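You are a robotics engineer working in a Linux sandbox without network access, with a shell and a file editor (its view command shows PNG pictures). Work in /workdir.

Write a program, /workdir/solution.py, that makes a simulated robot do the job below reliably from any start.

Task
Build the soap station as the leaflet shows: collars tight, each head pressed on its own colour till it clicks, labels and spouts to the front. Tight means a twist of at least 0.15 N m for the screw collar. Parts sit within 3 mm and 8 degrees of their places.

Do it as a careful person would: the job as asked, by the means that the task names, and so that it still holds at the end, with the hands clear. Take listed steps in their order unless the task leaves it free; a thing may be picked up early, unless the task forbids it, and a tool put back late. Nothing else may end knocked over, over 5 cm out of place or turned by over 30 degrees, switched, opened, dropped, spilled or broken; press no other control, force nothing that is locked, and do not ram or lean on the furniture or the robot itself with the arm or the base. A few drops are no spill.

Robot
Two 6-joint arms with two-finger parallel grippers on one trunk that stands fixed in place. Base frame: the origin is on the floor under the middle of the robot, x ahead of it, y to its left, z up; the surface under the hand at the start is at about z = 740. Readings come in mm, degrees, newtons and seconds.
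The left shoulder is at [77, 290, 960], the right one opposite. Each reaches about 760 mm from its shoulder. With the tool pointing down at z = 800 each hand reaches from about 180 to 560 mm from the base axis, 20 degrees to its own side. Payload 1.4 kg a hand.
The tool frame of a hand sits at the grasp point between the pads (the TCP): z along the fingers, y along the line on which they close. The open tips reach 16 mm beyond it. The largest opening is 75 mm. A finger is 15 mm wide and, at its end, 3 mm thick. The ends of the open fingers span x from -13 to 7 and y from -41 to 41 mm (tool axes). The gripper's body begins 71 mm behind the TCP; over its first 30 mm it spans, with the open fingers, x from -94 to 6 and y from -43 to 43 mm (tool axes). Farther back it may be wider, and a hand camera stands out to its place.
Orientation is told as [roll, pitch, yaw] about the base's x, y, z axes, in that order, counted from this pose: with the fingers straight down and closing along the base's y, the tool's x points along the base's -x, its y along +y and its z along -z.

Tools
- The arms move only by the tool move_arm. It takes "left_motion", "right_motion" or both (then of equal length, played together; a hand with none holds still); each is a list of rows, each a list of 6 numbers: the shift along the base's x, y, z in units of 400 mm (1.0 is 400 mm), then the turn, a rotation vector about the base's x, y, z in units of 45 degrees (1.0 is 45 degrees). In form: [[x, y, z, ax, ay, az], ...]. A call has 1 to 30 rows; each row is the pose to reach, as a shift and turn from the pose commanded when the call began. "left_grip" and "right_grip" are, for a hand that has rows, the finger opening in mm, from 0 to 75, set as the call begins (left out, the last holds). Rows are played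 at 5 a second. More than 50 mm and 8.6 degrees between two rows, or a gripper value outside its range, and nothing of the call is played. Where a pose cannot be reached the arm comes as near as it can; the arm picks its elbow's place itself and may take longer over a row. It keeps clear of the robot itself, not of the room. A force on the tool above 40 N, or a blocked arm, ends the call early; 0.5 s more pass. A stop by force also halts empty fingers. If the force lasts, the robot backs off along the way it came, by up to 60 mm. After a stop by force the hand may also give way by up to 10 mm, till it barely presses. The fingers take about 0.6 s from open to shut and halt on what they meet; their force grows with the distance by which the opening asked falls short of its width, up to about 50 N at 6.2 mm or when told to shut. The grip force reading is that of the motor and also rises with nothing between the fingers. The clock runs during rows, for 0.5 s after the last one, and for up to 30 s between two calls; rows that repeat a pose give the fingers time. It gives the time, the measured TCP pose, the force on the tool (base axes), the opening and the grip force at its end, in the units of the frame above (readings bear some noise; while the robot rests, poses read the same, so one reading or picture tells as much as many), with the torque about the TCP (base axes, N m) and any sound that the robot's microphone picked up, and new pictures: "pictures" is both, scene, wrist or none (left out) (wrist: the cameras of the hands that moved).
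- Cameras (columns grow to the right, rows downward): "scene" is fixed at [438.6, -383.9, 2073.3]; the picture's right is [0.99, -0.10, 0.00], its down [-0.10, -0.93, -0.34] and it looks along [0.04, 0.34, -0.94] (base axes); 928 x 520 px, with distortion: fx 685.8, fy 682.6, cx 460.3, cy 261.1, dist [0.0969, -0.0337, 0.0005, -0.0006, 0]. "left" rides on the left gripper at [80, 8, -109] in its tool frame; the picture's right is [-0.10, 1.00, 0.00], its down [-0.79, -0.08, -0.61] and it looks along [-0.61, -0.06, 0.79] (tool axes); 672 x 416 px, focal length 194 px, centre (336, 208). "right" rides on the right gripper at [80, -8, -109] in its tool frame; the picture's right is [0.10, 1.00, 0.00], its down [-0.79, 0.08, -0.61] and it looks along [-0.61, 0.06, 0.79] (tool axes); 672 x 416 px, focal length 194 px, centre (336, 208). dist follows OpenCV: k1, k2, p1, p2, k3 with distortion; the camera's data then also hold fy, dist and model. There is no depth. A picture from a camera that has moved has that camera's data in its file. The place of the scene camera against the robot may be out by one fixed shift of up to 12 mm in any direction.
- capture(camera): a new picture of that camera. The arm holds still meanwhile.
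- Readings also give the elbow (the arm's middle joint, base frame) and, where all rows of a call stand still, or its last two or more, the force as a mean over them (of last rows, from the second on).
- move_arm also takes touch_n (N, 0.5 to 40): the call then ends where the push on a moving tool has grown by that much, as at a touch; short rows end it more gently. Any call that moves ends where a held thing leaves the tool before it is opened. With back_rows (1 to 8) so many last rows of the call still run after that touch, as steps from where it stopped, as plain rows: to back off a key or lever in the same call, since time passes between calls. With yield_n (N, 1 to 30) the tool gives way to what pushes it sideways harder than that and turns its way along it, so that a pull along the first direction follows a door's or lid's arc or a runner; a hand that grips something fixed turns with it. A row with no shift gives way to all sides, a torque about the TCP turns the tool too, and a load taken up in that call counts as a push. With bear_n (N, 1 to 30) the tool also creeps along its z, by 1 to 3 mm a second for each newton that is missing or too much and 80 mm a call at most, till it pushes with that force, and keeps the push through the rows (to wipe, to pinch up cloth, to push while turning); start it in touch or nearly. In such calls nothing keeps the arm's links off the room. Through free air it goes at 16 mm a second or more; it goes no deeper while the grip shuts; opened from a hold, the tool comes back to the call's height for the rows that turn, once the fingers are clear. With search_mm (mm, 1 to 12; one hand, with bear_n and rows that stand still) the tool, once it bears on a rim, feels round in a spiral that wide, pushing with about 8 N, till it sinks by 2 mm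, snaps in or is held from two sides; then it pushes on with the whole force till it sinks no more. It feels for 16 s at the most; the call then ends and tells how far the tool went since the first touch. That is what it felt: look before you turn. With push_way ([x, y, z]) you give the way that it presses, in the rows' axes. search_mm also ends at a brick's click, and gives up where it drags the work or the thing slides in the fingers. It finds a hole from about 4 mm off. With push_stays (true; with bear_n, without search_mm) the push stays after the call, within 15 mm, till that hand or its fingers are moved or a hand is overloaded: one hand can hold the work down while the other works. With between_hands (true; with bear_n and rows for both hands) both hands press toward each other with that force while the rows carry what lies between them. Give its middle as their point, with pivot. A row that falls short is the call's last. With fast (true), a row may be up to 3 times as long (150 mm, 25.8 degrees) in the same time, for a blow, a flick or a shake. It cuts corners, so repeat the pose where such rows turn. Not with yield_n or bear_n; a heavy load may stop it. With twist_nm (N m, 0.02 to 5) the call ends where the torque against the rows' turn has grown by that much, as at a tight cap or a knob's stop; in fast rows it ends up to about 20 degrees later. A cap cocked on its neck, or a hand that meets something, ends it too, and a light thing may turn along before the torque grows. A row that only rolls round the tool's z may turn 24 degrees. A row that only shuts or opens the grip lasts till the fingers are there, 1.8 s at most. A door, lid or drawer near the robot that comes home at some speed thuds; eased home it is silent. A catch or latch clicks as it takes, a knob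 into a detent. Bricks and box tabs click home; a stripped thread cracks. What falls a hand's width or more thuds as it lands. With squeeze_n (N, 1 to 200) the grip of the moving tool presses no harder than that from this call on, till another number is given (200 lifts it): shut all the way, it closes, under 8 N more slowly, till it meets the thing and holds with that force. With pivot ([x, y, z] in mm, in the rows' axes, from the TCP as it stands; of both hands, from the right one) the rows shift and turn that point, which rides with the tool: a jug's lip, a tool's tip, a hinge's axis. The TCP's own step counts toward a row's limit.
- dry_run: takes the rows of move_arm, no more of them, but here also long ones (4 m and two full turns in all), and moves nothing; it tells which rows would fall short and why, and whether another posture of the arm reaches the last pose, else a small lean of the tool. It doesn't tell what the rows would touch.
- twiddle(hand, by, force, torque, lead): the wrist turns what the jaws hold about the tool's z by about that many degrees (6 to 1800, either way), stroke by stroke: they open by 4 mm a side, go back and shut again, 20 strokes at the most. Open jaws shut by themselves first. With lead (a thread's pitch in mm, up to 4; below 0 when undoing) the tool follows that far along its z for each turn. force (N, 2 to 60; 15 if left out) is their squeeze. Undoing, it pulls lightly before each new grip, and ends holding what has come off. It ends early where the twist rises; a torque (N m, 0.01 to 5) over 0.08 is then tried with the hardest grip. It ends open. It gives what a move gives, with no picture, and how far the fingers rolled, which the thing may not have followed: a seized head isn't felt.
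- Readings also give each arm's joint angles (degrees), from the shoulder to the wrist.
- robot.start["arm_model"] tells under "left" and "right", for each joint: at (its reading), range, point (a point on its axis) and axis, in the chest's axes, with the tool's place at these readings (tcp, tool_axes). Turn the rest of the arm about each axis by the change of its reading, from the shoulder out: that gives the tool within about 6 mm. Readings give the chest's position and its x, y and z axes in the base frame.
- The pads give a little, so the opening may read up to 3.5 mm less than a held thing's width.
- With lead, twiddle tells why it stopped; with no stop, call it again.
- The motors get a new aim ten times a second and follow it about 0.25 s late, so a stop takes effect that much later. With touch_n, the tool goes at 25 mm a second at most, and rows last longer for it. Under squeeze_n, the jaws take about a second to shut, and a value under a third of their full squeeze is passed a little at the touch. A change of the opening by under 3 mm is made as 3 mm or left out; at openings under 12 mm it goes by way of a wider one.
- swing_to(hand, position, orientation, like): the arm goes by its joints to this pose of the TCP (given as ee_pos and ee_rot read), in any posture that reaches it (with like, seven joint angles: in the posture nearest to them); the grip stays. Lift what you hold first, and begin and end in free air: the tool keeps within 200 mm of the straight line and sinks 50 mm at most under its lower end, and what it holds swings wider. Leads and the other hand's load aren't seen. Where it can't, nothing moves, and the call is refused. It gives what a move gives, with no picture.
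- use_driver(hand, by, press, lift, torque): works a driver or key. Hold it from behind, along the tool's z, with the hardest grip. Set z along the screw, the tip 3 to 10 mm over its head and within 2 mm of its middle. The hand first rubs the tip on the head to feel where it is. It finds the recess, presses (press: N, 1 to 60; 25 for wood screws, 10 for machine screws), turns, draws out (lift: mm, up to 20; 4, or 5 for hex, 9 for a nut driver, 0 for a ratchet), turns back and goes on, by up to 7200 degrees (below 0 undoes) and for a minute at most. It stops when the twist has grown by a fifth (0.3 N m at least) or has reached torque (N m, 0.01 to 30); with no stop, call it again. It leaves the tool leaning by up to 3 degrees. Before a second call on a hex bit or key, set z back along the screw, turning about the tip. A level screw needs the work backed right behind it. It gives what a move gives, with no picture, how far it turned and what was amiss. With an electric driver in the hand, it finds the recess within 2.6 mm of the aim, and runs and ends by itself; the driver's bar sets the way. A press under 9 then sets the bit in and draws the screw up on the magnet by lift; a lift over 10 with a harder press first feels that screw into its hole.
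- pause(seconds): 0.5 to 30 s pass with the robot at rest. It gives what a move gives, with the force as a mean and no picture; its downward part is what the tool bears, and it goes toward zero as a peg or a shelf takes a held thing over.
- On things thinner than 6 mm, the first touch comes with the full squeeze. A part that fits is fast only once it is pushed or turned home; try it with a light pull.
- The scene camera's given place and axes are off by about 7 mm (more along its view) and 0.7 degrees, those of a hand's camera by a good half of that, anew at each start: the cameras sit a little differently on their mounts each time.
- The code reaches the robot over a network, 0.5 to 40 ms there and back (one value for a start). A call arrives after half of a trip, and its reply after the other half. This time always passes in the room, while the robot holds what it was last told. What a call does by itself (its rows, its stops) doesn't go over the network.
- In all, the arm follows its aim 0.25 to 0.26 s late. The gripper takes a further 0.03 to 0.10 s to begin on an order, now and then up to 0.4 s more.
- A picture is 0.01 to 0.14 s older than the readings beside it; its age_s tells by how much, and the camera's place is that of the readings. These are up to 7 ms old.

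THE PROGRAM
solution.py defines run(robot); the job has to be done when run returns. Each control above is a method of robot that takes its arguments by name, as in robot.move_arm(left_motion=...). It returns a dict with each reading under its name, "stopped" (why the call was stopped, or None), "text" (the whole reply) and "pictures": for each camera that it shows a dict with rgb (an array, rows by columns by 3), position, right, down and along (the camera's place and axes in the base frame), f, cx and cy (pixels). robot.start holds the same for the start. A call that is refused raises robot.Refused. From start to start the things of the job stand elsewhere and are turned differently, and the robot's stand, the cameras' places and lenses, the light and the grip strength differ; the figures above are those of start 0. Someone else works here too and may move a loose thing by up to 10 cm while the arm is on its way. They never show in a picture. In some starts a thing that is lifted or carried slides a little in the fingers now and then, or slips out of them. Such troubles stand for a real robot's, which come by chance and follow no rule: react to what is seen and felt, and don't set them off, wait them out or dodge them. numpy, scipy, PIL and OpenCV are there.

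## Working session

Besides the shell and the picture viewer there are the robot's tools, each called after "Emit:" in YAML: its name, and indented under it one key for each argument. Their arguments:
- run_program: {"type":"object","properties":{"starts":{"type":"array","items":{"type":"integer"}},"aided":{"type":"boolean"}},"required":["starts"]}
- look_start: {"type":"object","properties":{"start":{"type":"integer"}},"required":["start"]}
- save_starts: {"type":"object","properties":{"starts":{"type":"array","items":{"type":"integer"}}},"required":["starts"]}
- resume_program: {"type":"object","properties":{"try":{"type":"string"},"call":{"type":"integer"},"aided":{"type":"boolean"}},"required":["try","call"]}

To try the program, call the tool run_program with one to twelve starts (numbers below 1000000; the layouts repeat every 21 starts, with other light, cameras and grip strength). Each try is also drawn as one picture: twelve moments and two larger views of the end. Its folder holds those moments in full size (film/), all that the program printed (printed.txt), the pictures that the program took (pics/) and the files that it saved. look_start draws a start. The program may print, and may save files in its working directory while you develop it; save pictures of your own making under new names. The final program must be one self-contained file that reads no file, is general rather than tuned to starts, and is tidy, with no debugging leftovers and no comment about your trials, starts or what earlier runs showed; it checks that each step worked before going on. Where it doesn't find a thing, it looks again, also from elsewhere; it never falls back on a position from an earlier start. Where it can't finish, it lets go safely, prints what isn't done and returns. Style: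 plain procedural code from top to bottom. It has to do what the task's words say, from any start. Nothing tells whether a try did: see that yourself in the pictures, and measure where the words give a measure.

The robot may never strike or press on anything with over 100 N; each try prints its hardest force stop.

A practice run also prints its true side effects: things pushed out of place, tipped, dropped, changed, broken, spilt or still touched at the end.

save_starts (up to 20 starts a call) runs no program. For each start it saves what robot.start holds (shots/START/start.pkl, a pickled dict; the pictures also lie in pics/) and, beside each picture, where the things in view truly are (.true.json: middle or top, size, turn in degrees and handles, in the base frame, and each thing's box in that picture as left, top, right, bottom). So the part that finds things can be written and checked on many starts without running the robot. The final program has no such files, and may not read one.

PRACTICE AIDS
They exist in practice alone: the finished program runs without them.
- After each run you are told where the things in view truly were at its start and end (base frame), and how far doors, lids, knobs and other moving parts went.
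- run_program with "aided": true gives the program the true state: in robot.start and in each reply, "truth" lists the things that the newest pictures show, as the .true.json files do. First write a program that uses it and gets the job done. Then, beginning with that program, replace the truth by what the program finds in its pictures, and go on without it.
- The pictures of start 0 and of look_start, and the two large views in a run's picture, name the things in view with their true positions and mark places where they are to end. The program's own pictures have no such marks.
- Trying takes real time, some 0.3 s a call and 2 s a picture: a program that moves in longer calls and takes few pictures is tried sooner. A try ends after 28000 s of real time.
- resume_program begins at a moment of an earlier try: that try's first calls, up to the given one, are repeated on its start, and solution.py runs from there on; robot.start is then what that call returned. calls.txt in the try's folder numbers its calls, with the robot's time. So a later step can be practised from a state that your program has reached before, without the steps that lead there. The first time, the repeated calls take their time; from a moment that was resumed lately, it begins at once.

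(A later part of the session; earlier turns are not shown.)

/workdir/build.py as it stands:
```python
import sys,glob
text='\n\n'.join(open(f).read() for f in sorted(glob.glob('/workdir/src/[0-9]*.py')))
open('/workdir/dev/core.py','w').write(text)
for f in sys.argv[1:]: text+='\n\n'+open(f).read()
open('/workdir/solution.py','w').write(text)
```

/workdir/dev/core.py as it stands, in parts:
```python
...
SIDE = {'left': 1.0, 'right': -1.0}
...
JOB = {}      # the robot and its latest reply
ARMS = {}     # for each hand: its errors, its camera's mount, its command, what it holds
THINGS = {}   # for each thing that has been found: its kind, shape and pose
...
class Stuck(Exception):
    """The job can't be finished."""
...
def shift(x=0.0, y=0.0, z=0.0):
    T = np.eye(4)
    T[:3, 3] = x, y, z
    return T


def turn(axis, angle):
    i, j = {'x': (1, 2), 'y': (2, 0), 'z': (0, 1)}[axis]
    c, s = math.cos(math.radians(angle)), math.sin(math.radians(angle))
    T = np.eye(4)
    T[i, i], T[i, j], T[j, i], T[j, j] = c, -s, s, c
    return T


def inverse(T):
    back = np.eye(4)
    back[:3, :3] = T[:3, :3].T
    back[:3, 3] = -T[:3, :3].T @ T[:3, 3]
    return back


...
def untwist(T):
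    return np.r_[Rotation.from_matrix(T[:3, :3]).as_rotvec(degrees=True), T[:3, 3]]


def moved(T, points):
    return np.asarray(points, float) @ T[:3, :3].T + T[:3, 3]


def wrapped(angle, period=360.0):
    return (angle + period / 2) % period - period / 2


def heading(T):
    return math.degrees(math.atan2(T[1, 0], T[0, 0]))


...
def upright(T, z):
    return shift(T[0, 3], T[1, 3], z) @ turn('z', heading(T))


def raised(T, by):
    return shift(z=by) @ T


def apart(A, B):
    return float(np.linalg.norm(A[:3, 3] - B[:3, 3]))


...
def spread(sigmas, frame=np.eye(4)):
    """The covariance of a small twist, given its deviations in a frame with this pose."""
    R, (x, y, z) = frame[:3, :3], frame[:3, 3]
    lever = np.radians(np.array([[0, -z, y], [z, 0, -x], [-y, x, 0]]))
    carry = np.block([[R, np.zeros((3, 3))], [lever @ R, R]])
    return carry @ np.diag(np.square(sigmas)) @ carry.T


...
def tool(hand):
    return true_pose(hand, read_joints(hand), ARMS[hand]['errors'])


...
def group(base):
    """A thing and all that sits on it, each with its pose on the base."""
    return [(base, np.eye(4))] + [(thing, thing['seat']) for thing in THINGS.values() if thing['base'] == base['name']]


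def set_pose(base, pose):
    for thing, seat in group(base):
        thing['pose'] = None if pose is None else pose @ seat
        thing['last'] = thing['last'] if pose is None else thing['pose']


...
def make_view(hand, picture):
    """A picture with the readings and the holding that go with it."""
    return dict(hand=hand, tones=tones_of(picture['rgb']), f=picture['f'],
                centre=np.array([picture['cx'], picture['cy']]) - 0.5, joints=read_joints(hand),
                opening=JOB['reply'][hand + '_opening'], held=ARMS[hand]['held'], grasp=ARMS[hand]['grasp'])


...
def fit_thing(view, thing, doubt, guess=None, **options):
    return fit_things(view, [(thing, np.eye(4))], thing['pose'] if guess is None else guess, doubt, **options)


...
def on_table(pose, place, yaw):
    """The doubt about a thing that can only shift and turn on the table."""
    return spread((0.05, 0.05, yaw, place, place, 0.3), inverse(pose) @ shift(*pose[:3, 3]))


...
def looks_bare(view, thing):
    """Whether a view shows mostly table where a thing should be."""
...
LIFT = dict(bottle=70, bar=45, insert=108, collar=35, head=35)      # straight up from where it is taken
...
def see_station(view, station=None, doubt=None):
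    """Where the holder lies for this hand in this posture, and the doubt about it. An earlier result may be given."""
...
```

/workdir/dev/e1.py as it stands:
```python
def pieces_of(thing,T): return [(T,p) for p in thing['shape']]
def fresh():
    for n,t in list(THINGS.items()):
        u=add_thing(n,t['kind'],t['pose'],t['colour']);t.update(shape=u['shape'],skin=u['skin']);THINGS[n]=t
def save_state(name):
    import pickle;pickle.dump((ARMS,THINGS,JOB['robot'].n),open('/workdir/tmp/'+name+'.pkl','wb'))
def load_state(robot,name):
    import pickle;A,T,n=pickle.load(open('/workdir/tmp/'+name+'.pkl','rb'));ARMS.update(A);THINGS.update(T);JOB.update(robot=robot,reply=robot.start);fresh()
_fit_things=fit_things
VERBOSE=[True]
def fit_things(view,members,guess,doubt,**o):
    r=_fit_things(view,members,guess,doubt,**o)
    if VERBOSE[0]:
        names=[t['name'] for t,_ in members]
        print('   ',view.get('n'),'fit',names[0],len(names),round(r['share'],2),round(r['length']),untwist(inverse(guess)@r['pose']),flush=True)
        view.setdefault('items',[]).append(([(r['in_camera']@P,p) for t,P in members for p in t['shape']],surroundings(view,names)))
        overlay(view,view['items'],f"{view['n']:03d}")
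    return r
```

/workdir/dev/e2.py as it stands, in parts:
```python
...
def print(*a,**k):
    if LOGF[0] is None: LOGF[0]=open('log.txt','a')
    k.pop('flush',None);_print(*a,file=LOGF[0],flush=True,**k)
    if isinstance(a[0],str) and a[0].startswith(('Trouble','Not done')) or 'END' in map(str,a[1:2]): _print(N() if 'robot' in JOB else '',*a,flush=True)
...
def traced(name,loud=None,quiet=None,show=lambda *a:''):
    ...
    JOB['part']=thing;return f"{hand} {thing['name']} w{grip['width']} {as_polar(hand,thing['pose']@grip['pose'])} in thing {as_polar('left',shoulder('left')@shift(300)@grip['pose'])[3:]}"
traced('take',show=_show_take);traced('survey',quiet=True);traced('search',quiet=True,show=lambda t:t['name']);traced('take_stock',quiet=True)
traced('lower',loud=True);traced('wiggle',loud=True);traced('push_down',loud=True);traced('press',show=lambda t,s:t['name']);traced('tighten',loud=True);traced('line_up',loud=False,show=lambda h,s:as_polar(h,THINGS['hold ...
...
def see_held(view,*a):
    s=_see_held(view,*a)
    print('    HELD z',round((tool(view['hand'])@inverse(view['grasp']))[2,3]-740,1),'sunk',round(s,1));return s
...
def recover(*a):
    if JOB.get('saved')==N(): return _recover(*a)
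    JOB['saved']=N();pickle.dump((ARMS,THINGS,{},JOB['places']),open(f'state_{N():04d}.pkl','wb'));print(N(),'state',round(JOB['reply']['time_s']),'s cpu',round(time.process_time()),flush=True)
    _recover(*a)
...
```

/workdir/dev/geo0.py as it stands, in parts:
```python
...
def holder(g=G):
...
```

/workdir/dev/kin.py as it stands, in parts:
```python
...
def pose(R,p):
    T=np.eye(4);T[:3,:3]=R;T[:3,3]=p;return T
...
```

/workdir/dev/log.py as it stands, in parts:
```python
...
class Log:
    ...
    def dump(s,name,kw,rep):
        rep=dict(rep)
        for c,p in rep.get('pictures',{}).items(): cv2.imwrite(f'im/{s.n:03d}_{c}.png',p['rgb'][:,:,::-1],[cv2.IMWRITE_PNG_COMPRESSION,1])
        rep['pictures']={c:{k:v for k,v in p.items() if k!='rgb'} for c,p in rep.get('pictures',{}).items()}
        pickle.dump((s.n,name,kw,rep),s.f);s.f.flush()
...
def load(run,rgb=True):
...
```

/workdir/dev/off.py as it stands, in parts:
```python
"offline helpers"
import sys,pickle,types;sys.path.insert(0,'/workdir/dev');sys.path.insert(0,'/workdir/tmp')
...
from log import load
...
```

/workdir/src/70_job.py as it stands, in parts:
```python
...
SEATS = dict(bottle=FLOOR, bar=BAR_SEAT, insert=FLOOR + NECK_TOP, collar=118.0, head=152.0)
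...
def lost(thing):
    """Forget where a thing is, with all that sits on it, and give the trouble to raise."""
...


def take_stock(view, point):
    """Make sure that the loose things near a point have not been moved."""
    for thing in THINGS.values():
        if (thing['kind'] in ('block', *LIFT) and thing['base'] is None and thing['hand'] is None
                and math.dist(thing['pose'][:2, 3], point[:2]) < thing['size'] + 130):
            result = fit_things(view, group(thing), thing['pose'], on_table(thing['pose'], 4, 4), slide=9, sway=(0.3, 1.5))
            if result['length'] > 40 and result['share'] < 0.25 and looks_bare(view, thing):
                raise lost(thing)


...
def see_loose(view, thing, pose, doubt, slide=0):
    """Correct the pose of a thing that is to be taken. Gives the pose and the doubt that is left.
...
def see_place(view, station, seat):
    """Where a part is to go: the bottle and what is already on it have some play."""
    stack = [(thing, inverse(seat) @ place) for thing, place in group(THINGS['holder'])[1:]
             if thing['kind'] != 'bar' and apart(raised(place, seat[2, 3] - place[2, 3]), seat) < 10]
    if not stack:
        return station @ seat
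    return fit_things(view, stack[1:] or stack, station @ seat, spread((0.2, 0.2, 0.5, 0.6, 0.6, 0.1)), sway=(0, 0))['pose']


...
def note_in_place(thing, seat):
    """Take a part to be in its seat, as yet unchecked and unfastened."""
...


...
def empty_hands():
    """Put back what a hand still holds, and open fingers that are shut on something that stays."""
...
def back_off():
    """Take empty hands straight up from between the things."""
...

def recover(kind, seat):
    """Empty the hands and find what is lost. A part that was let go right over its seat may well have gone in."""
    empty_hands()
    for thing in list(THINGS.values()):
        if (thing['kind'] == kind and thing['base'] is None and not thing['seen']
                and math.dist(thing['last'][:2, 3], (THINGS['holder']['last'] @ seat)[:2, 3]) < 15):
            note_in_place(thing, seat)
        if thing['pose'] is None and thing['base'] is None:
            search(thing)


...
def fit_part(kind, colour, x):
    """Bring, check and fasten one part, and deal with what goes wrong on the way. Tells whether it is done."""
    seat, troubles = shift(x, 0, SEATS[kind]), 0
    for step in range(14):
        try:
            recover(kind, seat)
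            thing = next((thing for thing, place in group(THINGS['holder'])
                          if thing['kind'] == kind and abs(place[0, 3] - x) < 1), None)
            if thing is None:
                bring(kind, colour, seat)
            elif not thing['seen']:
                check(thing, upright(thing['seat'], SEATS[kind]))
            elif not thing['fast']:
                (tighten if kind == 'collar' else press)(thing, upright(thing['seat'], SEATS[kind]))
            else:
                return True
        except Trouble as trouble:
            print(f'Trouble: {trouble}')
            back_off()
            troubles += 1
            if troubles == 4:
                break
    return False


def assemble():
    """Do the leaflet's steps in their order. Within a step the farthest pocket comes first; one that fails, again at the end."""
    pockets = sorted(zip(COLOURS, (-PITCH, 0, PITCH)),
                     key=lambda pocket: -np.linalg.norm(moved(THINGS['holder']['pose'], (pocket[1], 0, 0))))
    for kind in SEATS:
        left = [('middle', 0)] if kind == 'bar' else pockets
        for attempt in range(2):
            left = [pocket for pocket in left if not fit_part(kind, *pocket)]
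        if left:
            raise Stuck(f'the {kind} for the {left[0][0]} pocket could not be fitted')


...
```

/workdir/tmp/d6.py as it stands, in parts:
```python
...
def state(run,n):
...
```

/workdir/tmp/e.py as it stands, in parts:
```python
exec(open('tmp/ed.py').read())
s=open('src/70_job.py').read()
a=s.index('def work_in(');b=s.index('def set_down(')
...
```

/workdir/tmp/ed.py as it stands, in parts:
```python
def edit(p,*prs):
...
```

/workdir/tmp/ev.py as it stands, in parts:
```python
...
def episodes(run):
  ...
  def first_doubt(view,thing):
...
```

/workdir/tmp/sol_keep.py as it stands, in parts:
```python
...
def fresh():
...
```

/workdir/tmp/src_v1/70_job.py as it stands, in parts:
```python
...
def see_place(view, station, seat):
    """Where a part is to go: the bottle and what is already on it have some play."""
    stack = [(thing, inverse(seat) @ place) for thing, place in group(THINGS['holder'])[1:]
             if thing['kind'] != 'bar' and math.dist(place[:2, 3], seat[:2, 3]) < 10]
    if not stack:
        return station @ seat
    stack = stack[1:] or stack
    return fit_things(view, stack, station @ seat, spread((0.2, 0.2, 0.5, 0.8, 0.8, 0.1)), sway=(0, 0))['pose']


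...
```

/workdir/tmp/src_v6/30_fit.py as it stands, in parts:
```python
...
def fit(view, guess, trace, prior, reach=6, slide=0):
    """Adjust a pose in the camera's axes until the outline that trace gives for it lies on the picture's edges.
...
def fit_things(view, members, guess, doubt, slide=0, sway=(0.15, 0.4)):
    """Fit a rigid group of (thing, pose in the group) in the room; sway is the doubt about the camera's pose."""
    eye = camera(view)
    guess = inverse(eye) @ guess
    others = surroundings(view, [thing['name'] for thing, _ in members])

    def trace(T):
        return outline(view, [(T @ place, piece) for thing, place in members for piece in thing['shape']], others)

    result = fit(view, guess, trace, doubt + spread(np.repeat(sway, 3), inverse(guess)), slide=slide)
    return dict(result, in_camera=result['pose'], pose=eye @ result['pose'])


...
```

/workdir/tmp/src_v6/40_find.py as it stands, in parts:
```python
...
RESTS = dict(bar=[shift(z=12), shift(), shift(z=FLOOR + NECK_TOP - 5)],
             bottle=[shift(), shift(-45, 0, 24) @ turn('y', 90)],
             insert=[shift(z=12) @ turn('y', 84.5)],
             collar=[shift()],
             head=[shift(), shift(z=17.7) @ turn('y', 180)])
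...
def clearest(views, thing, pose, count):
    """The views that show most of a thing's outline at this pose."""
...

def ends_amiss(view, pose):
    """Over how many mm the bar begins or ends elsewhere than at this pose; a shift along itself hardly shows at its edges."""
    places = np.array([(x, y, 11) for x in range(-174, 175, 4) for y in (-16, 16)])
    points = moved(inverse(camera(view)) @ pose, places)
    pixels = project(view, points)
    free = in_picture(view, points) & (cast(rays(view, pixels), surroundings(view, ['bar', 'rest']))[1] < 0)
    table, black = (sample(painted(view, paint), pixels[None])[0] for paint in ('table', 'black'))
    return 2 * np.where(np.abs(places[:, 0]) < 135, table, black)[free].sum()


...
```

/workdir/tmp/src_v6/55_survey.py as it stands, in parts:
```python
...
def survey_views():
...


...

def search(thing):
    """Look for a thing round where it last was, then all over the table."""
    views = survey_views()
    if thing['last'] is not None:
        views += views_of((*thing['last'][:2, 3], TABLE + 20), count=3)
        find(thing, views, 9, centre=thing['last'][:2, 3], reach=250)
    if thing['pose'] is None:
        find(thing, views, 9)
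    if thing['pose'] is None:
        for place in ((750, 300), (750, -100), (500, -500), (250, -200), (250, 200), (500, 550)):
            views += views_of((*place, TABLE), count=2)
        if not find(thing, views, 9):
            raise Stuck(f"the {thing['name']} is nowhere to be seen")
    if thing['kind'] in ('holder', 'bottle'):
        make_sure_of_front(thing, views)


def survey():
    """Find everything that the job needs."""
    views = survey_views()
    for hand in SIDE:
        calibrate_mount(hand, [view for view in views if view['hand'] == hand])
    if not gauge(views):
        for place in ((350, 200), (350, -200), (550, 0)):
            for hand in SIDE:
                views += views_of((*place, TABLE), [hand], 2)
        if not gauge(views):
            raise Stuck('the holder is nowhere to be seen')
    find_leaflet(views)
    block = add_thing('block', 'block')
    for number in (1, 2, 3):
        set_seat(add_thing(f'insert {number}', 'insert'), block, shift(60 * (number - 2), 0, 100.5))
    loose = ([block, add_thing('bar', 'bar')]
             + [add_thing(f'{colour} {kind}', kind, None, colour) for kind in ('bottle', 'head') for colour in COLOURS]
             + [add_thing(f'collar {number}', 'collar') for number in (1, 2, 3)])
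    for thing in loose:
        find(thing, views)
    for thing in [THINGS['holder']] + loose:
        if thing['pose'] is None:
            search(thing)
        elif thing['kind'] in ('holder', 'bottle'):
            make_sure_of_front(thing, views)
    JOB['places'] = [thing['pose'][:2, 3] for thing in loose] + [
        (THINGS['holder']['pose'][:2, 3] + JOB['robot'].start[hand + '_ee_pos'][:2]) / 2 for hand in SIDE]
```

```bash
cd /workdir; cat tmp/ev.py; cat tmp/lg.sh; tmp/lg.sh 045_start231 735 830 | cut -c1-180 | head -70; ls runs | tail -40
```

```text
"replay the estimation of take + line_up on logged pictures; error of the held part against the station"
exec(open('/workdir/tmp/d6.py').read().split('if __name__')[0])
import re
VERBOSE[0]=False;LAST=[9];fit_things=_fit_things
TN=dict(bottle='bottle',bar='locking bar',insert='pump insert',collar='collar',head='pump head')
def episodes(run):
    C=load(run);L=open(run+'/log.txt').read();eps=[]
    marks=[(int(m[1]),m[2],m[3]) for m in re.finditer(r"^(\d+) (take|line_up|lower|state|set_down) (.*)",L,re.M)]
    for i,(n0,what,rest) in enumerate(marks):
        if what!='take' or i+2>=len(marks) or marks[i+1][1]!='line_up' or marks[i+2][1]!='lower': continue
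        m=re.match(r"(\w+) (.*) w",rest);hand,name=m[1],m[2];n1,n2=marks[i+1][0],marks[i+2][0]
        ns=[n for n in range(n0+1,n1) if C[n][2].get(hand+'_grip')==0]
        if len(ns)!=1 or 'bar' in name and abs(wrapped(float(re.findall(r"[-\d.]+",rest.split('in thing')[1])[0]),180))>0.7: continue
        caps=lambda a,b:[n for n in range(a+1,b+1) if C[n][1]=='capture']
        state(run,n0)
        for t in THINGS.values(): t.setdefault('tried',[])
        if name not in THINGS or THINGS[name]['pose'] is None: continue
        H=[t for n in range(n2) for t in C[n][3].get('truth',[]) if 'station holder' in t['name']][-1]
        slim=lambda n:dict(C[n][3],pictures={hand:C[n][3]['pictures'][hand]})
        rd=lambda n:C[max(i for i in range(n+1) if hand+'_ee_pos' in C[i][3])][3]
        eps.append(dict(run=run,n=n0,hand=hand,name=name,state=pickle.dumps((ARMS,THINGS)),H=H,before=[(rd(n),slim(n)) for n in caps(n0,ns[0])],shut=C[ns[0]][3],
                        held=[(rd(n),slim(n)) for n in caps(ns[0],n1)],line=[(rd(n),slim(n)) for n in caps(n1,n2)]))
    return eps
def true_seat(ts,H,seat,thing):
    below=dict(insert='bottle',collar='pump insert',head='screw collar').get(thing['kind'],'none');p=seat[:3,3].copy()
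    for t in ts:
        c=moved(inverse(H),t['centre'])
        if below in t['name'] and math.dist(c[:2],p[:2])<5: p[:2]=c[:2]
    return p
def replay(e):
    A,T=pickle.loads(e['state']);ARMS.update(A);THINGS.clear();THINGS.update(T);fresh();hand=e['hand'];thing=THINGS[e['name']];arm=ARMS[hand]
    def V(x): JOB['reply']=x[0];return make_view(hand,x[1]['pictures'][hand])
    view=V(e['before'][0]);pose,doubt=see_loose(view,thing,thing['pose'],first_doubt(view,thing),slide=12)
    for x in e['before'][1:]: pose,doubt=see_loose(V(x),thing,pose,doubt)
    dz=pose[2,3]-thing['pose'][2,3];JOB['reply']=e['shut'];g=inverse(pose)@tool(hand);off=inverse(g)[1,3]+0
    mid=moved(inverse(g),(0,0,g[2,3]))[1];arm.update(held=thing['name'],grasp=g@shift(y=mid));thing.update(hand=hand)
    for x in e['held']: see_held(V(x))
    st=d=None
    for x in e['line'][:LAST[0]]:
        view=V(x);see_held(view);st,d=see_station(view,st,d)
    P=inverse(st)@camera(view)@inverse(view['grasp']@arm['mount']);H=shift(*e['H']['centre'][:2],740)@turn('z',e['H']['yaw'])
    ts=[t for t in x[1]['truth'] if TN[thing['kind']] in t['name']];t=min(ts,key=lambda t:np.linalg.norm(t['centre']-tool(hand)[:3,3]))
    c=corners_of(thing['shape']);err=moved(P,(c.min(0)+c.max(0))/2)-moved(inverse(H),t['centre'])
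    if thing['kind']!='bar':
        seat=shift(75*round(P[0,3]/75),0,SEATS[thing['kind']]);err2=err-moved(inverse(st),see_place(view,st,seat)[:3,3])+true_seat(x[1]['truth'],H,seat,thing)
    else: err2=err
    a=heading(inverse(st)@tool(hand)@DOWN)
    return np.r_[moved(turn('z',-a),err),moved(turn('z',-a),err2)[:2],dz,as_polar(hand,tool(hand))[4]]
if 'first_doubt' not in globals():
  def first_doubt(view,thing):
    eye = inverse(thing['pose']) @ camera(view)
    return on_table(thing['pose'], 4, 3) + spread((0.3, 0.3, 0.3, 1, 1, 1), eye)+ spread((0, 0, 0, 0, 0, 2), inverse(upright(thing['pose'], 0)) @ thing['pose'])
def report(E,kinds=('bottle','bar','insert','collar','head'),full=False):
    R={}
    for e in E:
        k=e['name'].split()[-1] if not e['name'][-1].isdigit() else e['name'].split()[0]
        if k not in kinds: continue
        try: r=replay(e)
        except Trouble as t: print('   ',e['run'],e['n'],t);continue
        if np.abs(r[:3]).max()<20: R.setdefault(k,[]).append(r)
        if full: print('   ',e['run'][-8:],e['n'],e['name'],r)
    with np.printoptions(precision=2):
      for k,r in R.items(): r=np.array(r)[:,:6];print(f'{k:7s}{len(r):3d} mean',r.mean(0),'sd',r.std(0),'max',np.abs(r).max(0),flush=True)
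def patched(*subs):
    src=open('/workdir/dev/core.py').read()
    for a,b in subs: assert a in src,a;src=src.replace(a,b)
    keep={k:globals()[k] for k in('JOB','ARMS','THINGS','make_view')};exec(src,globals());globals().update(keep)
if __name__=='__main__':
    if sys.argv[1]=='make':
        old=pickle.load(open('tmp/eps.pkl','rb')) if os.path.exists('tmp/eps.pkl') else []
        pickle.dump(old+[e for r in sys.argv[2:] for e in episodes(r)],open('tmp/eps.pkl','wb'))
    else:
        E=pickle.load(open('tmp/eps.pkl','rb'));exec(sys.argv[1])
#!/bin/bash
# lg.sh run from to : log lines between two call numbers, without the step-by-step lines unless LOUD=1
awk -v a=$2 -v b=$3 -v loud=${LOUD:-0} '{ if ($1 ~ /^[0-9]+$/) n=$1; if (n>=a && n<=b && (loud==1 || $2!="z" || $0 ~ /stopped|snap|thud|OOR/)) print substr($0,1,170)}' runs/$1/log.txt
    739 TRUE pump head on holder [-484.9  350.9] foot 0.0 yaw 163 tilt 0
    739 fit teal head 1 0.0 0 [ 0. -0. -0.  0.  0.  0.]
    743 TRUE pump head on holder [-459.9  363.6] foot 32.0 yaw 151 tilt 0
    743 fit teal head 1 0.44 23 [ 0.4 -0.2 -0.2 -0.1  0.5 -2. ]
743 set_down 
    747 TRUE pump head on holder [-129.9  139.5] foot 38.0 yaw -13 tilt 1
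    747 fit teal head 1 0.47 24 [ 0.2 -0.1  0.  -0.1  0.2 -0.1]
747 lower 
757 let_go 
759 state 1187 s cpu 81
759 take right teal head w27 [ 46.7 492.6 763.  -16.7  20.    0. ] in thing [60.5 20.   0. ]
    765 TRUE pump head on holder [-128.1  138.2] foot 0.0 yaw -14 tilt 0
765 take_stock 
    765 fit teal head 1 0.37 51 [-0.  -0.   0.   2.6  0.1 -1. ]
    772 TRUE pump head on holder [-128.1  138.2] foot 0.0 yaw -14 tilt 0
    772 fit teal head 1 0.29 52 [ 0.1 -0.  -0.  -0.2  0.3  0.1]
    776 TRUE pump head on holder [-127.6  137.4] foot 30.0 yaw -15 tilt 0
    776 fit teal head 1 0.28 34 [-0.   0.1  0.1 -0.2  0.1  0.4]
776 line_up [ 16.1 456.9 913.7  15.3  20.   -0.4]
    779 TRUE pump head on holder [ 72.3 -17.1] foot 190.0 yaw -14 tilt 1
    779 fit teal head 1 0.27 34 [-0.1  0.1  0.1 -0.2  0.1  0.3]
    779 fit holder 11 0.38 802 [ 0.6 -0.2 -0.1  0.6  3.3  0.8]
    EST teal head [ 76.8  -2.2 188.5] -0.0 ERR head [ 3.7 -2.9 -2.4] lean 20
    779 fit teal bottle 2 0.41 106 [ 0.1 -0.1  0.1  0.5 -0.2  0. ]
780 lower 
    792 TRUE pump head on holder [ 71.3 -13.1] foot 155.0 yaw -14 tilt 2
    792 fit teal head 1 0.23 32 [ 0.1 -0.   1.2 -0.2 -0.   0.3]
792 let_go 
794 state 1240 s cpu 83
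794 check 
    796 TRUE pump head on holder [ 71.3 -13.1] foot 155.0 yaw -14 tilt 2
    796 fit holder 12 0.37 737 [ 0.6 -0.2  0.3 -0.4  4.3  0.2]
    796 fit teal head 1 0.52 48 [-0.  -0.  -4.3  0.4  0.4  1.1]
796 state 1241 s cpu 83
796 press teal head
    799 TRUE pump head on holder [ 71.3 -13.1] foot 155.0 yaw -14 tilt 2
    799 fit holder 12 0.42 944 [ 0.2 -0.2  0.  -0.   2.5  0.9]
    799 fit teal head 1 0.5 45 [-0.3 -0.1  0.4  0.2  0.5 -0.1]
806 push_down 
      815 z 167.5 lag [ 9.5  5.7 17.6] yaw 45 F [-1.1, -0.8, 27.2] Mz 0.07 op 25.8  snap 
816 let_go 
818 state 1273 s cpu 84
818 check 
    820 TRUE pump head on holder [ 71.7 -11.7] foot 152.0 yaw -14 tilt 0
    820 fit holder 12 0.43 924 [ 0.3 -0.3  0.4 -1.3  4.   0.7]
    820 fit teal head 1 0.47 45 [-0.2  0.2  1.7  0.3  0.5 -1. ]
820 state 1274 s cpu 84
821 take left orange head w27 [-32.2 183.2 762.7  68.5 -30.    0. ] in thing [104.3 -30.    0. ]
    825 TRUE pump head on holder [-368.1  173.2] foot 0.0 yaw -40 tilt 0
825 take_stock 
    825 fit orange head 1 0.78 47 [-0.1 -0.  -0.2 -1.3 -3.5  0.4]
031_start119
032_start106
032_start111
032_start113
032_start116
032_start117
032_start118
033_start135
033_start137
033_start138
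033_start141
033_start142
033_start143
033_start145
033_start146
034_start143
035_start143
036_start143
037_start147
037_start153
037_start154
037_start161
037_start164
037_start166
038_start210
038_start212
038_start215
038_start217
038_start224
038_start229
039_start210
040_start210
041_start210
042_start210
043_start210
044_start210
045_start210
045_start231
045_start234
045_start241
```

```bash
cd /workdir; cat tmp/d6.py | head -30; cat tmp/ed.py; grep -l TRUE runs/03[1-9]*/log.txt runs/04*/log.txt | wc -l; du -sh runs; df -h . | tail -1
```

```text
exec(open('/workdir/dev/off.py').read())
import glob
def state(run,n):
    f=[x for x in sorted(glob.glob(f'{run}/state_*.pkl')) if int(x[-8:-4])<=n][-1]
    A,T,R,P=pickle.load(open(f,'rb'));ARMS.update(A);THINGS.clear();THINGS.update(T);JOB['places']=P
if __name__=='__main__':
  run='runs/027_start81';C=load(run);ims=[];VERBOSE[0]=False
  for n in (79,149):
    state(run,n-1);v=view_at(C,n,'left');th=THINGS['bar']
    for sl,sw in ((9,(.3,1.5)),(21,(1,4))):
        r=fit_things(v,group(th),th['pose'],on_table(th['pose'],4,4),slide=sl,sway=sw);print(n,r['share'],r['length'],untwist(inverse(th['pose'])@r['pose']))
        ims.append(drawn(v,[(pieces_of(th,r['in_camera']),surroundings(v,['bar'])),(pieces_of(th,inverse(camera(v))@th['pose']),surroundings(v,['bar']))],(0,0,672,300),1.15))
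  montage(ims,2,'tmp/m.png')
def edit(p,*prs):
    s=open(p).read()
    for a,b in prs:
        assert s.count(a)==1,(s.count(a),a);s=s.replace(a,b)
    open(p,'w').write(s)
30
9.8G	runs
/dev/vda        252G   13G   69G  16% /
```

```bash
cd /workdir; cat dev/off.py; cat > tmp/hd.py <<'EOF'
"head yaw as seen by see_seated against the truth, with wrong first guesses"
exec(open('/workdir/tmp/d6.py').read().split('if __name__')[0])
import re
VERBOSE[0]=False;fit_things=_fit_things
def collect():
    E=[]
    for run in sorted(glob.glob('runs/03[1-79]*')+glob.glob('runs/045*')):
        if not os.path.exists(run+'/log.txt'): continue
        L=open(run+'/log.txt').read()
        if 'TRUE' not in L: continue
        C=load(run,rgb=False)
        if C[0][3]['time_s']>1: continue
        for m in re.finditer(r"^(\d+) (check|press) .*\n\s+(\d+) TRUE pump head on holder.*foot (\S+) yaw (\S+) tilt (\S+)\n.*\n\s+\d+ fit (\w+ head)",L,re.M):
            n0,n=int(m[1]),int(m[3]);state(run,n0)
            pics=C[n][3]['pictures'];hand=[h for h in pics if h in SIDE][0]
            pic=dict(pics[hand],rgb=cv2.imread(f'{run}/im/{n:03d}_{hand}.png')[:,:,::-1].copy())
            rd=C[max(i for i in range(n+1) if hand+'_ee_pos' in C[i][3])][3]
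            H=[t for k in range(n+1) for t in C[k][3].get('truth',[]) if 'station holder' in t['name']][-1]
            E.append(dict(run=run,n=n,what=m[2],hand=hand,name=m[7],state=pickle.dumps((ARMS,THINGS)),rd=rd,pic=pic,yaw=float(m[5]),foot=float(m[4])))
    pickle.dump(E,open('tmp/heads.pkl','wb'));print(len(E))
if __name__=='__main__': collect()
EOF
python build.py dev/aid.py dev/e1.py dev/e2.py; time python tmp/hd.py
```

```text
"offline helpers"
import sys,pickle,types;sys.path.insert(0,'/workdir/dev');sys.path.insert(0,'/workdir/tmp')
exec(open('/workdir/dev/core.py').read());exec(open('/workdir/dev/aid.py').read());exec(open('/workdir/dev/e1.py').read())
from log import load
from m import montage
def view_at(C,n,h):
    k=max(i for i in range(n+1) if h+'_ee_pos' in C[i][3]);JOB['reply']=C[k][3];return dict(make_view(h,C[n][3]['pictures'][h]),n=n)
def drawn(view,items,box=(120,0,560,300),sc=2,gamma=.7):
    x0,y0,x1,y1=box
    im=cv2.resize(np.ascontiguousarray((255*(view['rgb'][y0:y1,x0:x1,::-1]/255)**gamma).astype(np.uint8)),None,fx=sc,fy=sc,interpolation=cv2.INTER_CUBIC)
    for k,(own,others) in enumerate(items):
        for u in outline(view,own,others)['pixels']: cv2.circle(im,tuple(np.round(((u-[x0,y0]+.5)*sc-.5)*16).astype(int)),14,[(0,255,0),(255,255,0),(0,0,255)][k%3],-1,cv2.LINE_AA,4)
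    return im
223
real	0m8.345s
user	0m6.253s
sys	0m1.760s
```

```bash
cd /workdir; cat > tmp/hd2.py <<'EOF'
exec(open('/workdir/tmp/hd.py').read().split('if __name__')[0])
E=pickle.load(open('tmp/heads.pkl','rb'))
out=[];t0=time.time()
for e in E[int(sys.argv[1])::2]:
    A,T=pickle.loads(e['state']);ARMS.update(A);THINGS.clear();THINGS.update(T);fresh();JOB['reply']=e['rd']
    view=make_view(e['hand'],e['pic']);th=THINGS[e['name']]
    if th['seat'] is None: continue
    seat=upright(th['seat'],152.)
    try: goal=see_station(view)[0]@seat
    except Trouble: continue
    g=goal@inverse(seat)@th['seat'];rows=[]
    r0=fit_thing(view,th,spread((1,1,5,1,1,6)),g,sway=(0,0),slide=12)
    for y in range(-42,43,7):
        r=fit_thing(view,th,spread((1,1,5,1,1,6)),r0['pose']@turn('z',y),sway=(0,0))
        rows.append((y,r['share'],r['length'],untwist(inverse(goal)@r['pose'])[2],np.sqrt(r['doubt'][2,2])))
    out.append((e['run'],e['n'],e['what'],e['yaw'],e['foot'],r0['share'],r0['length'],untwist(inverse(goal)@r0['pose'])[2],np.sqrt(r0['doubt'][2,2]),np.array(rows)))
pickle.dump(out,open(f'tmp/hd2_{sys.argv[1]}.pkl','wb'));print(time.time()-t0)
EOF
export OMP_NUM_THREADS=1; python tmp/hd2.py 0 & python tmp/hd2.py 1; wait; python - <<'EOF'
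import pickle,numpy as np
np.set_printoptions(precision=2,suppress=True,linewidth=170)
O=sum((pickle.load(open(f'/workdir/tmp/hd2_{k}.pkl','rb')) for k in(0,1)),[])
e0=[];e1=[]
for run,n,what,yaw,foot,s0,l0,y0,d0,R in O:
    b=R[(R[:,1]*(R[:,2]>0.6*l0)).argmax()];far=R[np.abs(R[:,3]-yaw)>7]
    e0.append(y0-yaw);e1.append(b[3]-yaw)
    if abs(y0-yaw)>3 or abs(b[3]-yaw)>3 or far[:,1].max()>s0-0.08: print(run[5:],n,what,'true',yaw,'| first %.2f %d %.1f sd %.1f'%(s0,l0,y0,d0),'| best',b,'| far share %.2f'%far[:,1].max())
print(len(O),np.std(e0),np.std(e1),np.mean(e0));print(np.percentile([o[5] for o in O],[0,5,25,50,75]),np.percentile([o[8] for o in O],[0,25,50,75,95,100]))
print(np.round(np.percentile(np.abs([o[3] for o in O if o[4]<152.6]),[50,75,90,95,100])))
EOF
```

```text
Traceback (most recent call last):
Traceback (most recent call last):
  File "/workdir/tmp/hd2.py", line 1, in <module>
    exec(open('/workdir/tmp/hd.py').read().split('if __name__')[0])
    ~~~~^^^^^^^^^^^^^^^^^^^^^^^^^^^^^^^^^^^^^^^^^^^^^^^^^^^^^^^^^^^
  File "/workdir/tmp/hd2.py", line 1, in <module>
    exec(open('/workdir/tmp/hd.py').read().split('if __name__')[0])
    ~~~~^^^^^^^^^^^^^^^^^^^^^^^^^^^^^^^^^^^^^^^^^^^^^^^^^^^^^^^^^^^
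  File "<string>", line 2
    exec(open('/workdir/tmp/d6.py').read().split('
  File "<string>", line 2
    exec(open('/workdir/tmp/d6.py').read().split('
SyntaxError: unterminated string literal (detected at line 2)
                                                 ^
SyntaxError: unterminated string literal (detected at line 2)
Traceback (most recent call last):
  File "<stdin>", line 3, in <module>
  File "<stdin>", line 3, in <genexpr>
FileNotFoundError: [Errno 2] No such file or directory: '/workdir/tmp/hd2_0.pkl'
```

```bash
cd /workdir; sed -i "1s/.*/exec(open('\/workdir\/tmp\/d6.py').read().split('if __name__')[0]);VERBOSE[0]=False;fit_things=_fit_things/" tmp/hd2.py
cat > tmp/hd3.py <<'EOF'
import pickle,numpy as np
np.set_printoptions(precision=2,suppress=True,linewidth=170)
O=sum((pickle.load(open(f'/workdir/tmp/hd2_{k}.pkl','rb')) for k in(0,1)),[])
e0=[];e1=[]
for run,n,what,yaw,foot,s0,l0,y0,d0,R in O:
    b=R[(R[:,1]*(R[:,2]>0.6*l0)).argmax()];far=R[np.abs(R[:,3]-yaw)>7]
    e0.append(y0-yaw);e1.append(b[3]-yaw)
    if abs(y0-yaw)>3 or abs(b[3]-yaw)>3 or far[:,1].max()>s0-0.08: print(run[5:],n,what,'true',yaw,'| first %.2f %d %.1f sd %.1f'%(s0,l0,y0,d0),'| best',b,'| far share %.2f'%far[:,1].max())
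print(len(O),np.std(e0),np.std(e1),np.mean(e0));print(np.percentile([o[5] for o in O],[0,5,25,50,75]),np.percentile([o[8] for o in O],[0,25,50,75,95,100]))
print(np.round(np.percentile(np.abs([o[3] for o in O if o[4]<152.6]),[50,75,90,95,100])))
EOF
export OMP_NUM_THREADS=1; python tmp/hd2.py 0 & python tmp/hd2.py 1; wait; python tmp/hd3.py | tail -50
```

```text
320.29857420921326
323.54314947128296
032_start106 733 check true -1.0 | first 0.78 50 -0.6 sd 0.8 | best [-7.    0.79 49.42 -0.57  0.78] | far share 0.70
033_start145 667 press true 0.0 | first 0.51 46 -0.0 sd 0.5 | best [ 0.    0.59 44.4   0.03  0.5 ] | far share 0.45
045_start231 799 press true -14.0 | first 0.50 44 0.4 sd 4.4 | best [-21.     0.69  47.16 -13.96   0.54] | far share 0.51
037_start166 821 check true 0.0 | first 0.54 42 -0.0 sd 0.7 | best [ 7.    0.54 41.11  0.17  0.66] | far share 0.48
045_start231 796 check true -14.0 | first 0.52 48 -4.3 sd 1.3 | best [-14.     0.75  46.92 -14.18   0.52] | far share 0.52
045_start231 820 check true -14.0 | first 0.47 45 1.7 sd 2.7 | best [-28.     0.74  45.57 -14.81   0.56] | far share 0.50
223 1.623533189582732 0.5026284262244518 0.15267686498832078
[0.44 0.59 0.68 0.73 0.78] [0.4  0.46 0.49 0.58 0.71 4.35]
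[ 0.  0.  1.  1. 14.]
```

```bash
cd /workdir; cp -r src tmp/src_v7; python - <<'EOF'
exec(open('tmp/ed.py').read())
edit('src/30_fit.py',("""    result = fit(view, guess, trace, doubt + spread(np.repeat(sway, 3), inverse(guess)), slide=slide)
""","""    prior = doubt + spread(np.repeat(sway, 3), inverse(guess))
    result = fit(view, guess, trace, prior, slide=slide)
    if members[0][0]['kind'] == 'head' and 0 < result['share'] < 0.65:   # a spout is too narrow to draw the fit to itself
        turned = [fit(view, result['pose'] @ turn('z', yaw), trace, prior) for yaw in range(-36, 37, 8)]
        best = max(turned, key=lambda other: other['share'] * other['length'])
        result = best if best['share'] > result['share'] + 0.1 else result
"""))
edit('src/70_job.py',("""             if thing['kind'] != 'bar' and apart(raised(place, seat[2, 3] - place[2, 3]), seat) < 10]""",
"""             if thing['kind'] in ('bottle', 'collar') and abs(place[0, 3] - seat[0, 3]) < 10]"""),
("fit_things(view, stack[1:] or stack, station @ seat,","fit_things(view, stack, station @ seat,"))
EOF
python build.py dev/aid.py dev/e1.py dev/e2.py
cat > tmp/hd4.py <<'EOF'
exec(open('/workdir/tmp/ev.py').read().split("if __name__=='__main__':\n    if sys")[0])
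E=[e for r in ('runs/045_start231','runs/045_start241','runs/037_start147','runs/037_start153','runs/037_start154','runs/037_start161','runs/037_start164','runs/037_start166') for e in episodes(r) if 'head' in e['name']]
for e in E:
    A,T=pickle.loads(e['state']);ARMS.update(A);THINGS.clear();THINGS.update(T);fresh();hand=e['hand'];thing=THINGS[e['name']];arm=ARMS[hand];out=[]
    def V(x): JOB['reply']=x[0];return make_view(hand,x[1]['pictures'][hand])
    def err(pose,x):
        t=min([t for t in x[1]['truth'] if 'pump head' in t['name']],key=lambda t:np.linalg.norm(t['centre']-pose[:3,3]))
        return round(wrapped(heading(inverse(THINGS['holder']['pose'])@pose)-t['yaw']+e['H']['yaw']),1)
    t0=time.time();view=V(e['before'][0]);out.append(err(thing['pose'],e['before'][0]));pose,doubt=see_loose(view,thing,thing['pose'],first_doubt(view,thing),slide=12);out.append(err(pose,e['before'][0]))
    for x in e['before'][1:]: pose,doubt=see_loose(V(x),thing,pose,doubt);out.append(err(pose,x))
    JOB['reply']=e['shut'];g=inverse(pose)@tool(hand);mid=moved(inverse(g),(0,0,g[2,3]))[1];arm.update(held=thing['name'],grasp=g@shift(y=mid));thing.update(hand=hand);out.append('held')
    for x in e['held']+e['line']: see_held(V(x));out.append(err(tool(hand)@inverse(arm['grasp']),x))
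    print(e['run'][5:],e['n'],e['name'],*out,'t %.1f'%(time.time()-t0),flush=True)
EOF
cat > tmp/hs.py <<'EOF'
exec(open('/workdir/tmp/ev.py').read().split("if __name__=='__main__':\n    if sys")[0])
E=pickle.load(open('tmp/eps.pkl','rb'));R=[]
for e in E:
    A,T=pickle.loads(e['state']);ARMS.update(A);THINGS.clear();THINGS.update(T);fresh();hand=e['hand'];thing=THINGS[e['name']];H=THINGS['holder']
    if H['pose'] is None or math.dist(H['pose'][:2,3],thing['pose'][:2,3])>H['size']+130: continue
    x=e['before'][0];JOB['reply']=x[0];view=make_view(hand,x[1]['pictures'][hand])
    r=fit_things(view,group(H),H['pose'],on_table(H['pose'],4,4),slide=9,sway=(0.3,1.5))
    P=shift(60,50)@H['pose']@turn('z',10);w=fit_things(view,group(H),P,on_table(H['pose'],4,4),slide=9,sway=(0.3,1.5))
    R.append((r['share'],r['length'],w['share'],w['length']))
    if r['share']<0.3 and r['length']>40: print(e['run'],e['n'],e['name'],'%.2f %d'%(r['share'],r['length']),looks_bare(view,H),flush=True)
R=np.array(R);print(len(R),np.percentile(R[R[:,1]>40,0]*100,[0,1,5,25,50]),np.percentile(R[R[:,3]>40,2]*100,[50,75,90,99]))
EOF
export OMP_NUM_THREADS=1; timeout 400 python tmp/hd4.py > tmp/o1.txt 2>&1 & timeout 400 python tmp/hs.py > tmp/o2.txt 2>&1; wait; cat tmp/o1.txt tmp/o2.txt
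```

```text
045_start231 759 teal head 12.9 -0.6 -0.4 held -0.5 -0.3 t 0.3
045_start231 821 orange head 0.2 0.0 0.1 held 0.2 -0.2 t 0.1
045_start231 902 purple head -0.5 -0.7 -0.5 held -0.3 -0.8 t 0.3
045_start241 694 purple head -0.2 0.2 0.1 held 0.4 -0.0 t 0.2
045_start241 756 orange head 0.7 0.6 0.3 held 0.4 -0.2 t 0.2
045_start241 815 teal head 0.5 0.2 0.3 held -0.7 0.2 t 0.3
037_start147 668 teal head 13.3 0.6 -0.0 held -3.5 -3.1 t 0.4
037_start147 750 orange head 0.2 0.4 0.3 held 1.1 0.6 t 0.3
037_start147 811 purple head -0.1 -0.0 -0.1 held 0.1 0.7 t 0.2
037_start153 763 teal head 0.1 -0.5 -0.4 held 0.2 -0.6 t 0.4
037_start153 827 purple head 0.5 -0.2 -0.0 held 0.4 0.2 t 0.2
037_start153 884 orange head -0.1 -0.4 -0.3 held -0.6 -0.5 t 0.3
037_start154 669 teal head 1.2 0.5 0.5 held 0.7 0.0 t 0.2
037_start154 732 purple head 1.6 0.9 0.8 held 0.7 0.1 t 0.1
037_start154 791 orange head 1.0 0.7 0.7 held 0.6 0.1 t 0.2
037_start161 661 teal head 0.1 -0.2 -0.0 held -0.1 0.5 t 0.2
037_start161 723 orange head -0.5 -0.6 -0.9 held -0.3 0.1 t 0.2
037_start161 785 purple head 0.3 -0.2 -0.3 held -0.4 0.1 t 0.2
037_start164 657 purple head 0.2 0.0 -0.0 held 0.0 0.2 t 0.3
037_start164 717 orange head 0.9 -0.4 -0.4 held 0.2 0.2 t 0.3
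037_start164 776 teal head -0.2 -0.2 -0.2 held -0.0 -0.0 t 0.3
037_start166 626 teal head 0.2 0.1 0.1 held -0.1 -0.3 t 0.1
037_start166 693 orange head -0.4 -0.3 -0.2 -0.2 held -0.1 -0.6 t 0.4
037_start166 763 purple head 0.6 0.3 0.3 held -0.3 -0.5 t 0.2
52 [40.5 40.7 42.2 47.2 51.5] [ 4.7  8.9 14.6 28. ]
```

```bash
cd /workdir; python - <<'EOF'
exec(open('tmp/ed.py').read())
edit('src/40_find.py',('''def ends_amiss(''','''def is_gone(view, thing):
    """Whether a view shows that a thing is no longer where it was. The holder's steel mirrors the table."""
    result = fit_things(view, group(thing), thing['pose'], on_table(thing['pose'], 4, 4), slide=9, sway=(0.3, 1.5))
    return result['length'] > 40 and result['share'] < 0.25 and (thing['kind'] == 'holder' or looks_bare(view, thing))


def ends_amiss('''))
edit('src/55_survey.py',('''def search(thing):
    """Look for a thing round where it last was, then all over the table."""
    views = survey_views()
''','''def search(thing, views):
    """Look for a thing, in these views and in more, round where it last was and then all over the table."""
'''),('''def survey():
''','''def on_the_table():
    """The things of the job that are neither held nor set on another one."""
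    return [thing for thing in THINGS.values()
            if thing['kind'] in ('holder', 'block', *RESTS) and thing['base'] is None and thing['hand'] is None]


def look_round():
    """Make sure that everything on the table is where it is taken to be, and look for what is not."""
    views = survey_views()
    for thing in on_the_table():
        best = [] if thing['pose'] is None else clearest(views, thing, thing['pose'], 2)
        if best and all(is_gone(view, thing) for view in best):
            set_pose(thing, None)
    for thing in on_the_table():
        if thing['pose'] is None:
            search(thing, list(views))


def survey():
'''),("""            search(thing)
        elif""","""            search(thing, survey_views())
        elif"""))
edit('src/70_job.py',('''    """Make sure that the loose things near a point have not been moved."""
    for thing in THINGS.values():
        if (thing['kind'] in ('block', *LIFT) and thing['base'] is None and thing['hand'] is None
                and math.dist(thing['pose'][:2, 3], point[:2]) < thing['size'] + 130):
            result = fit_things(view, group(thing), thing['pose'], on_table(thing['pose'], 4, 4), slide=9, sway=(0.3, 1.5))
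            if result['length'] > 40 and result['share'] < 0.25 and looks_bare(view, thing):
                raise lost(thing)
''','''    """Make sure that the things near a point have not been moved."""
    for thing in on_the_table():
        if math.dist(thing['pose'][:2, 3], point[:2]) < thing['size'] + 130 and is_gone(view, thing):
            raise lost(thing)
'''),('''def recover(kind, seat):
    """Empty the hands and find what is lost. A part that was let go right over its seat may well have gone in."""
    empty_hands()
    for thing in list(THINGS.values()):
        if (thing['kind'] == kind and thing['base'] is None and not thing['seen']
                and math.dist(thing['last'][:2, 3], (THINGS['holder']['last'] @ seat)[:2, 3]) < 15):
            note_in_place(thing, seat)
        if thing['pose'] is None and thing['base'] is None:
            search(thing)
''','''def recover(kind, seat, bumped):
    """Empty the hands, and look round after a bump or a loss. A part let go right over its seat may well have gone in."""
    empty_hands()
    for thing in on_the_table():
        if (thing['kind'] == kind and not thing['seen']
                and math.dist(thing['last'][:2, 3], (THINGS['holder']['last'] @ seat)[:2, 3]) < 15):
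            note_in_place(thing, seat)
    if bumped or any(thing['pose'] is None for thing in on_the_table()):
        look_round()
'''),('''    seat, troubles = shift(x, 0, SEATS[kind]), 0
    for step in range(14):
        try:
            recover(kind, seat)
''','''    seat, troubles, bumped = shift(x, 0, SEATS[kind]), 0, False
    for step in range(14):
        try:
            recover(kind, seat, bumped)
            bumped = False
'''),('''            print(f'Trouble: {trouble}')
            back_off()
            troubles += 1
''','''            print(f'Trouble: {trouble}')
            troubles, bumped = troubles + 1, bool(JOB['reply']['stopped'])
            back_off()
'''),('''    """Do the leaflet's steps in their order. Within a step the farthest pocket comes first; one that fails, again at the end."""
''','''    """Do the leaflet's steps in their order, the farthest pocket first. At the end of a step its parts are gone over again."""
'''),('''        left = [('middle', 0)] if kind == 'bar' else pockets
        for attempt in range(2):
            left = [pocket for pocket in left if not fit_part(kind, *pocket)]
        if left:
            raise Stuck(f'the {kind} for the {left[0][0]} pocket could not be fitted')
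''','''        places = [('middle', 0)] if kind == 'bar' else pockets
        for colour, x in places:
            fit_part(kind, colour, x)
        for thing, _ in group(THINGS['holder']):
            thing['seen'] = thing['seen'] and thing['kind'] != kind
        left = [colour for colour, x in places if not fit_part(kind, colour, x)]
        if left:
            raise Stuck(f'the {kind} for the {left[0]} pocket could not be fitted')
'''))
edit('dev/e2.py',("traced('search',quiet=True,show=lambda t:t['name'])","traced('look_round',quiet=True);traced('search',quiet=True,show=lambda t,v:t['name'])"))
EOF
python build.py dev/aid.py dev/e1.py dev/e2.py; tmp/lg.sh 045_start234 0 400 | grep -E "state|Trouble|take |search|stopped" | head -40
```

```text
63 state 119 s cpu 27
64 take left teal bottle w48 [-26.  198.3 815.9  96.9  10.    0. ] in thing [-180.   10.    0.]
      80 z 138.4 lag [0. 0. 0.] yaw 40 F [-1.1, 1.5, -0.4] Mz 0.04 op 24.6 stopped in row 9 (left hand): the held thing left the tool; the commanded pose is now the measu
Trouble: the teal bottle slipped out of the fingers
80 state 149 s cpu 29
82 search teal bottle
148 take left teal bottle w48 [-26.1 304.  815.5 -65.6 -20.    0. ] in thing [  0. -20.   0.]
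      155 z 102.2 lag [0. 0. 0.] yaw -65 F [-5.0, -0.9, 16.8] Mz -0.54 op 63.4 stopped in row 4 (left hand): the force on the tool passed its limit at 41 N (the readings 
Trouble: the left hand was stopped: stopped in row 4 (left hand): the force on the tool passed its limit at 41 N (the readings are from after the stop); the commanded pos
156 state 276 s cpu 35
156 take left teal bottle w48 [-26.1 304.  815.5 -65.6 -20.    0. ] in thing [  0. -20.   0.]
      160 z 102.6 lag [0. 0. 0.] yaw -66 F [-2.0, 1.3, 0.9] Mz -0.01 op 63.8 stopped in row 8 (left hand): the force on the tool passed its limit at 40 N (the readings ar
Trouble: the left hand was stopped: stopped in row 8 (left hand): the force on the tool passed its limit at 40 N (the readings are from after the stop); the commanded pos
161 state 285 s cpu 37
161 take left teal bottle w24 [-25.1 303.2 851.9  83.4 -20.    0. ] in thing [149.7 -20.    0. ]
Trouble: the holder is no longer where it was
187 state 326 s cpu 41
204 search holder
269 take left orange bottle w48 [-22.8 634.4 813.1   0.7  50.    0. ] in thing [-91.2  50.    0. ]
304 state 508 s cpu 48
306 state 510 s cpu 48
306 take left purple bottle w48 [-12.2 545.4 814.9   2.3  30.    0. ] in thing [90.8 30.   0. ]
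336 state 561 s cpu 54
337 take right purple bottle w48 [ 62.1 429.4 815.9  87.9  10.    0. ] in thing [ 0. 10.  0.]
375 state 624 s cpu 58
377 state 625 s cpu 59
377 take left teal bottle w24 [-26.7 300.1 844.7 -95.1   0.2  -0.1] in thing [-30.   0.   0.]
```

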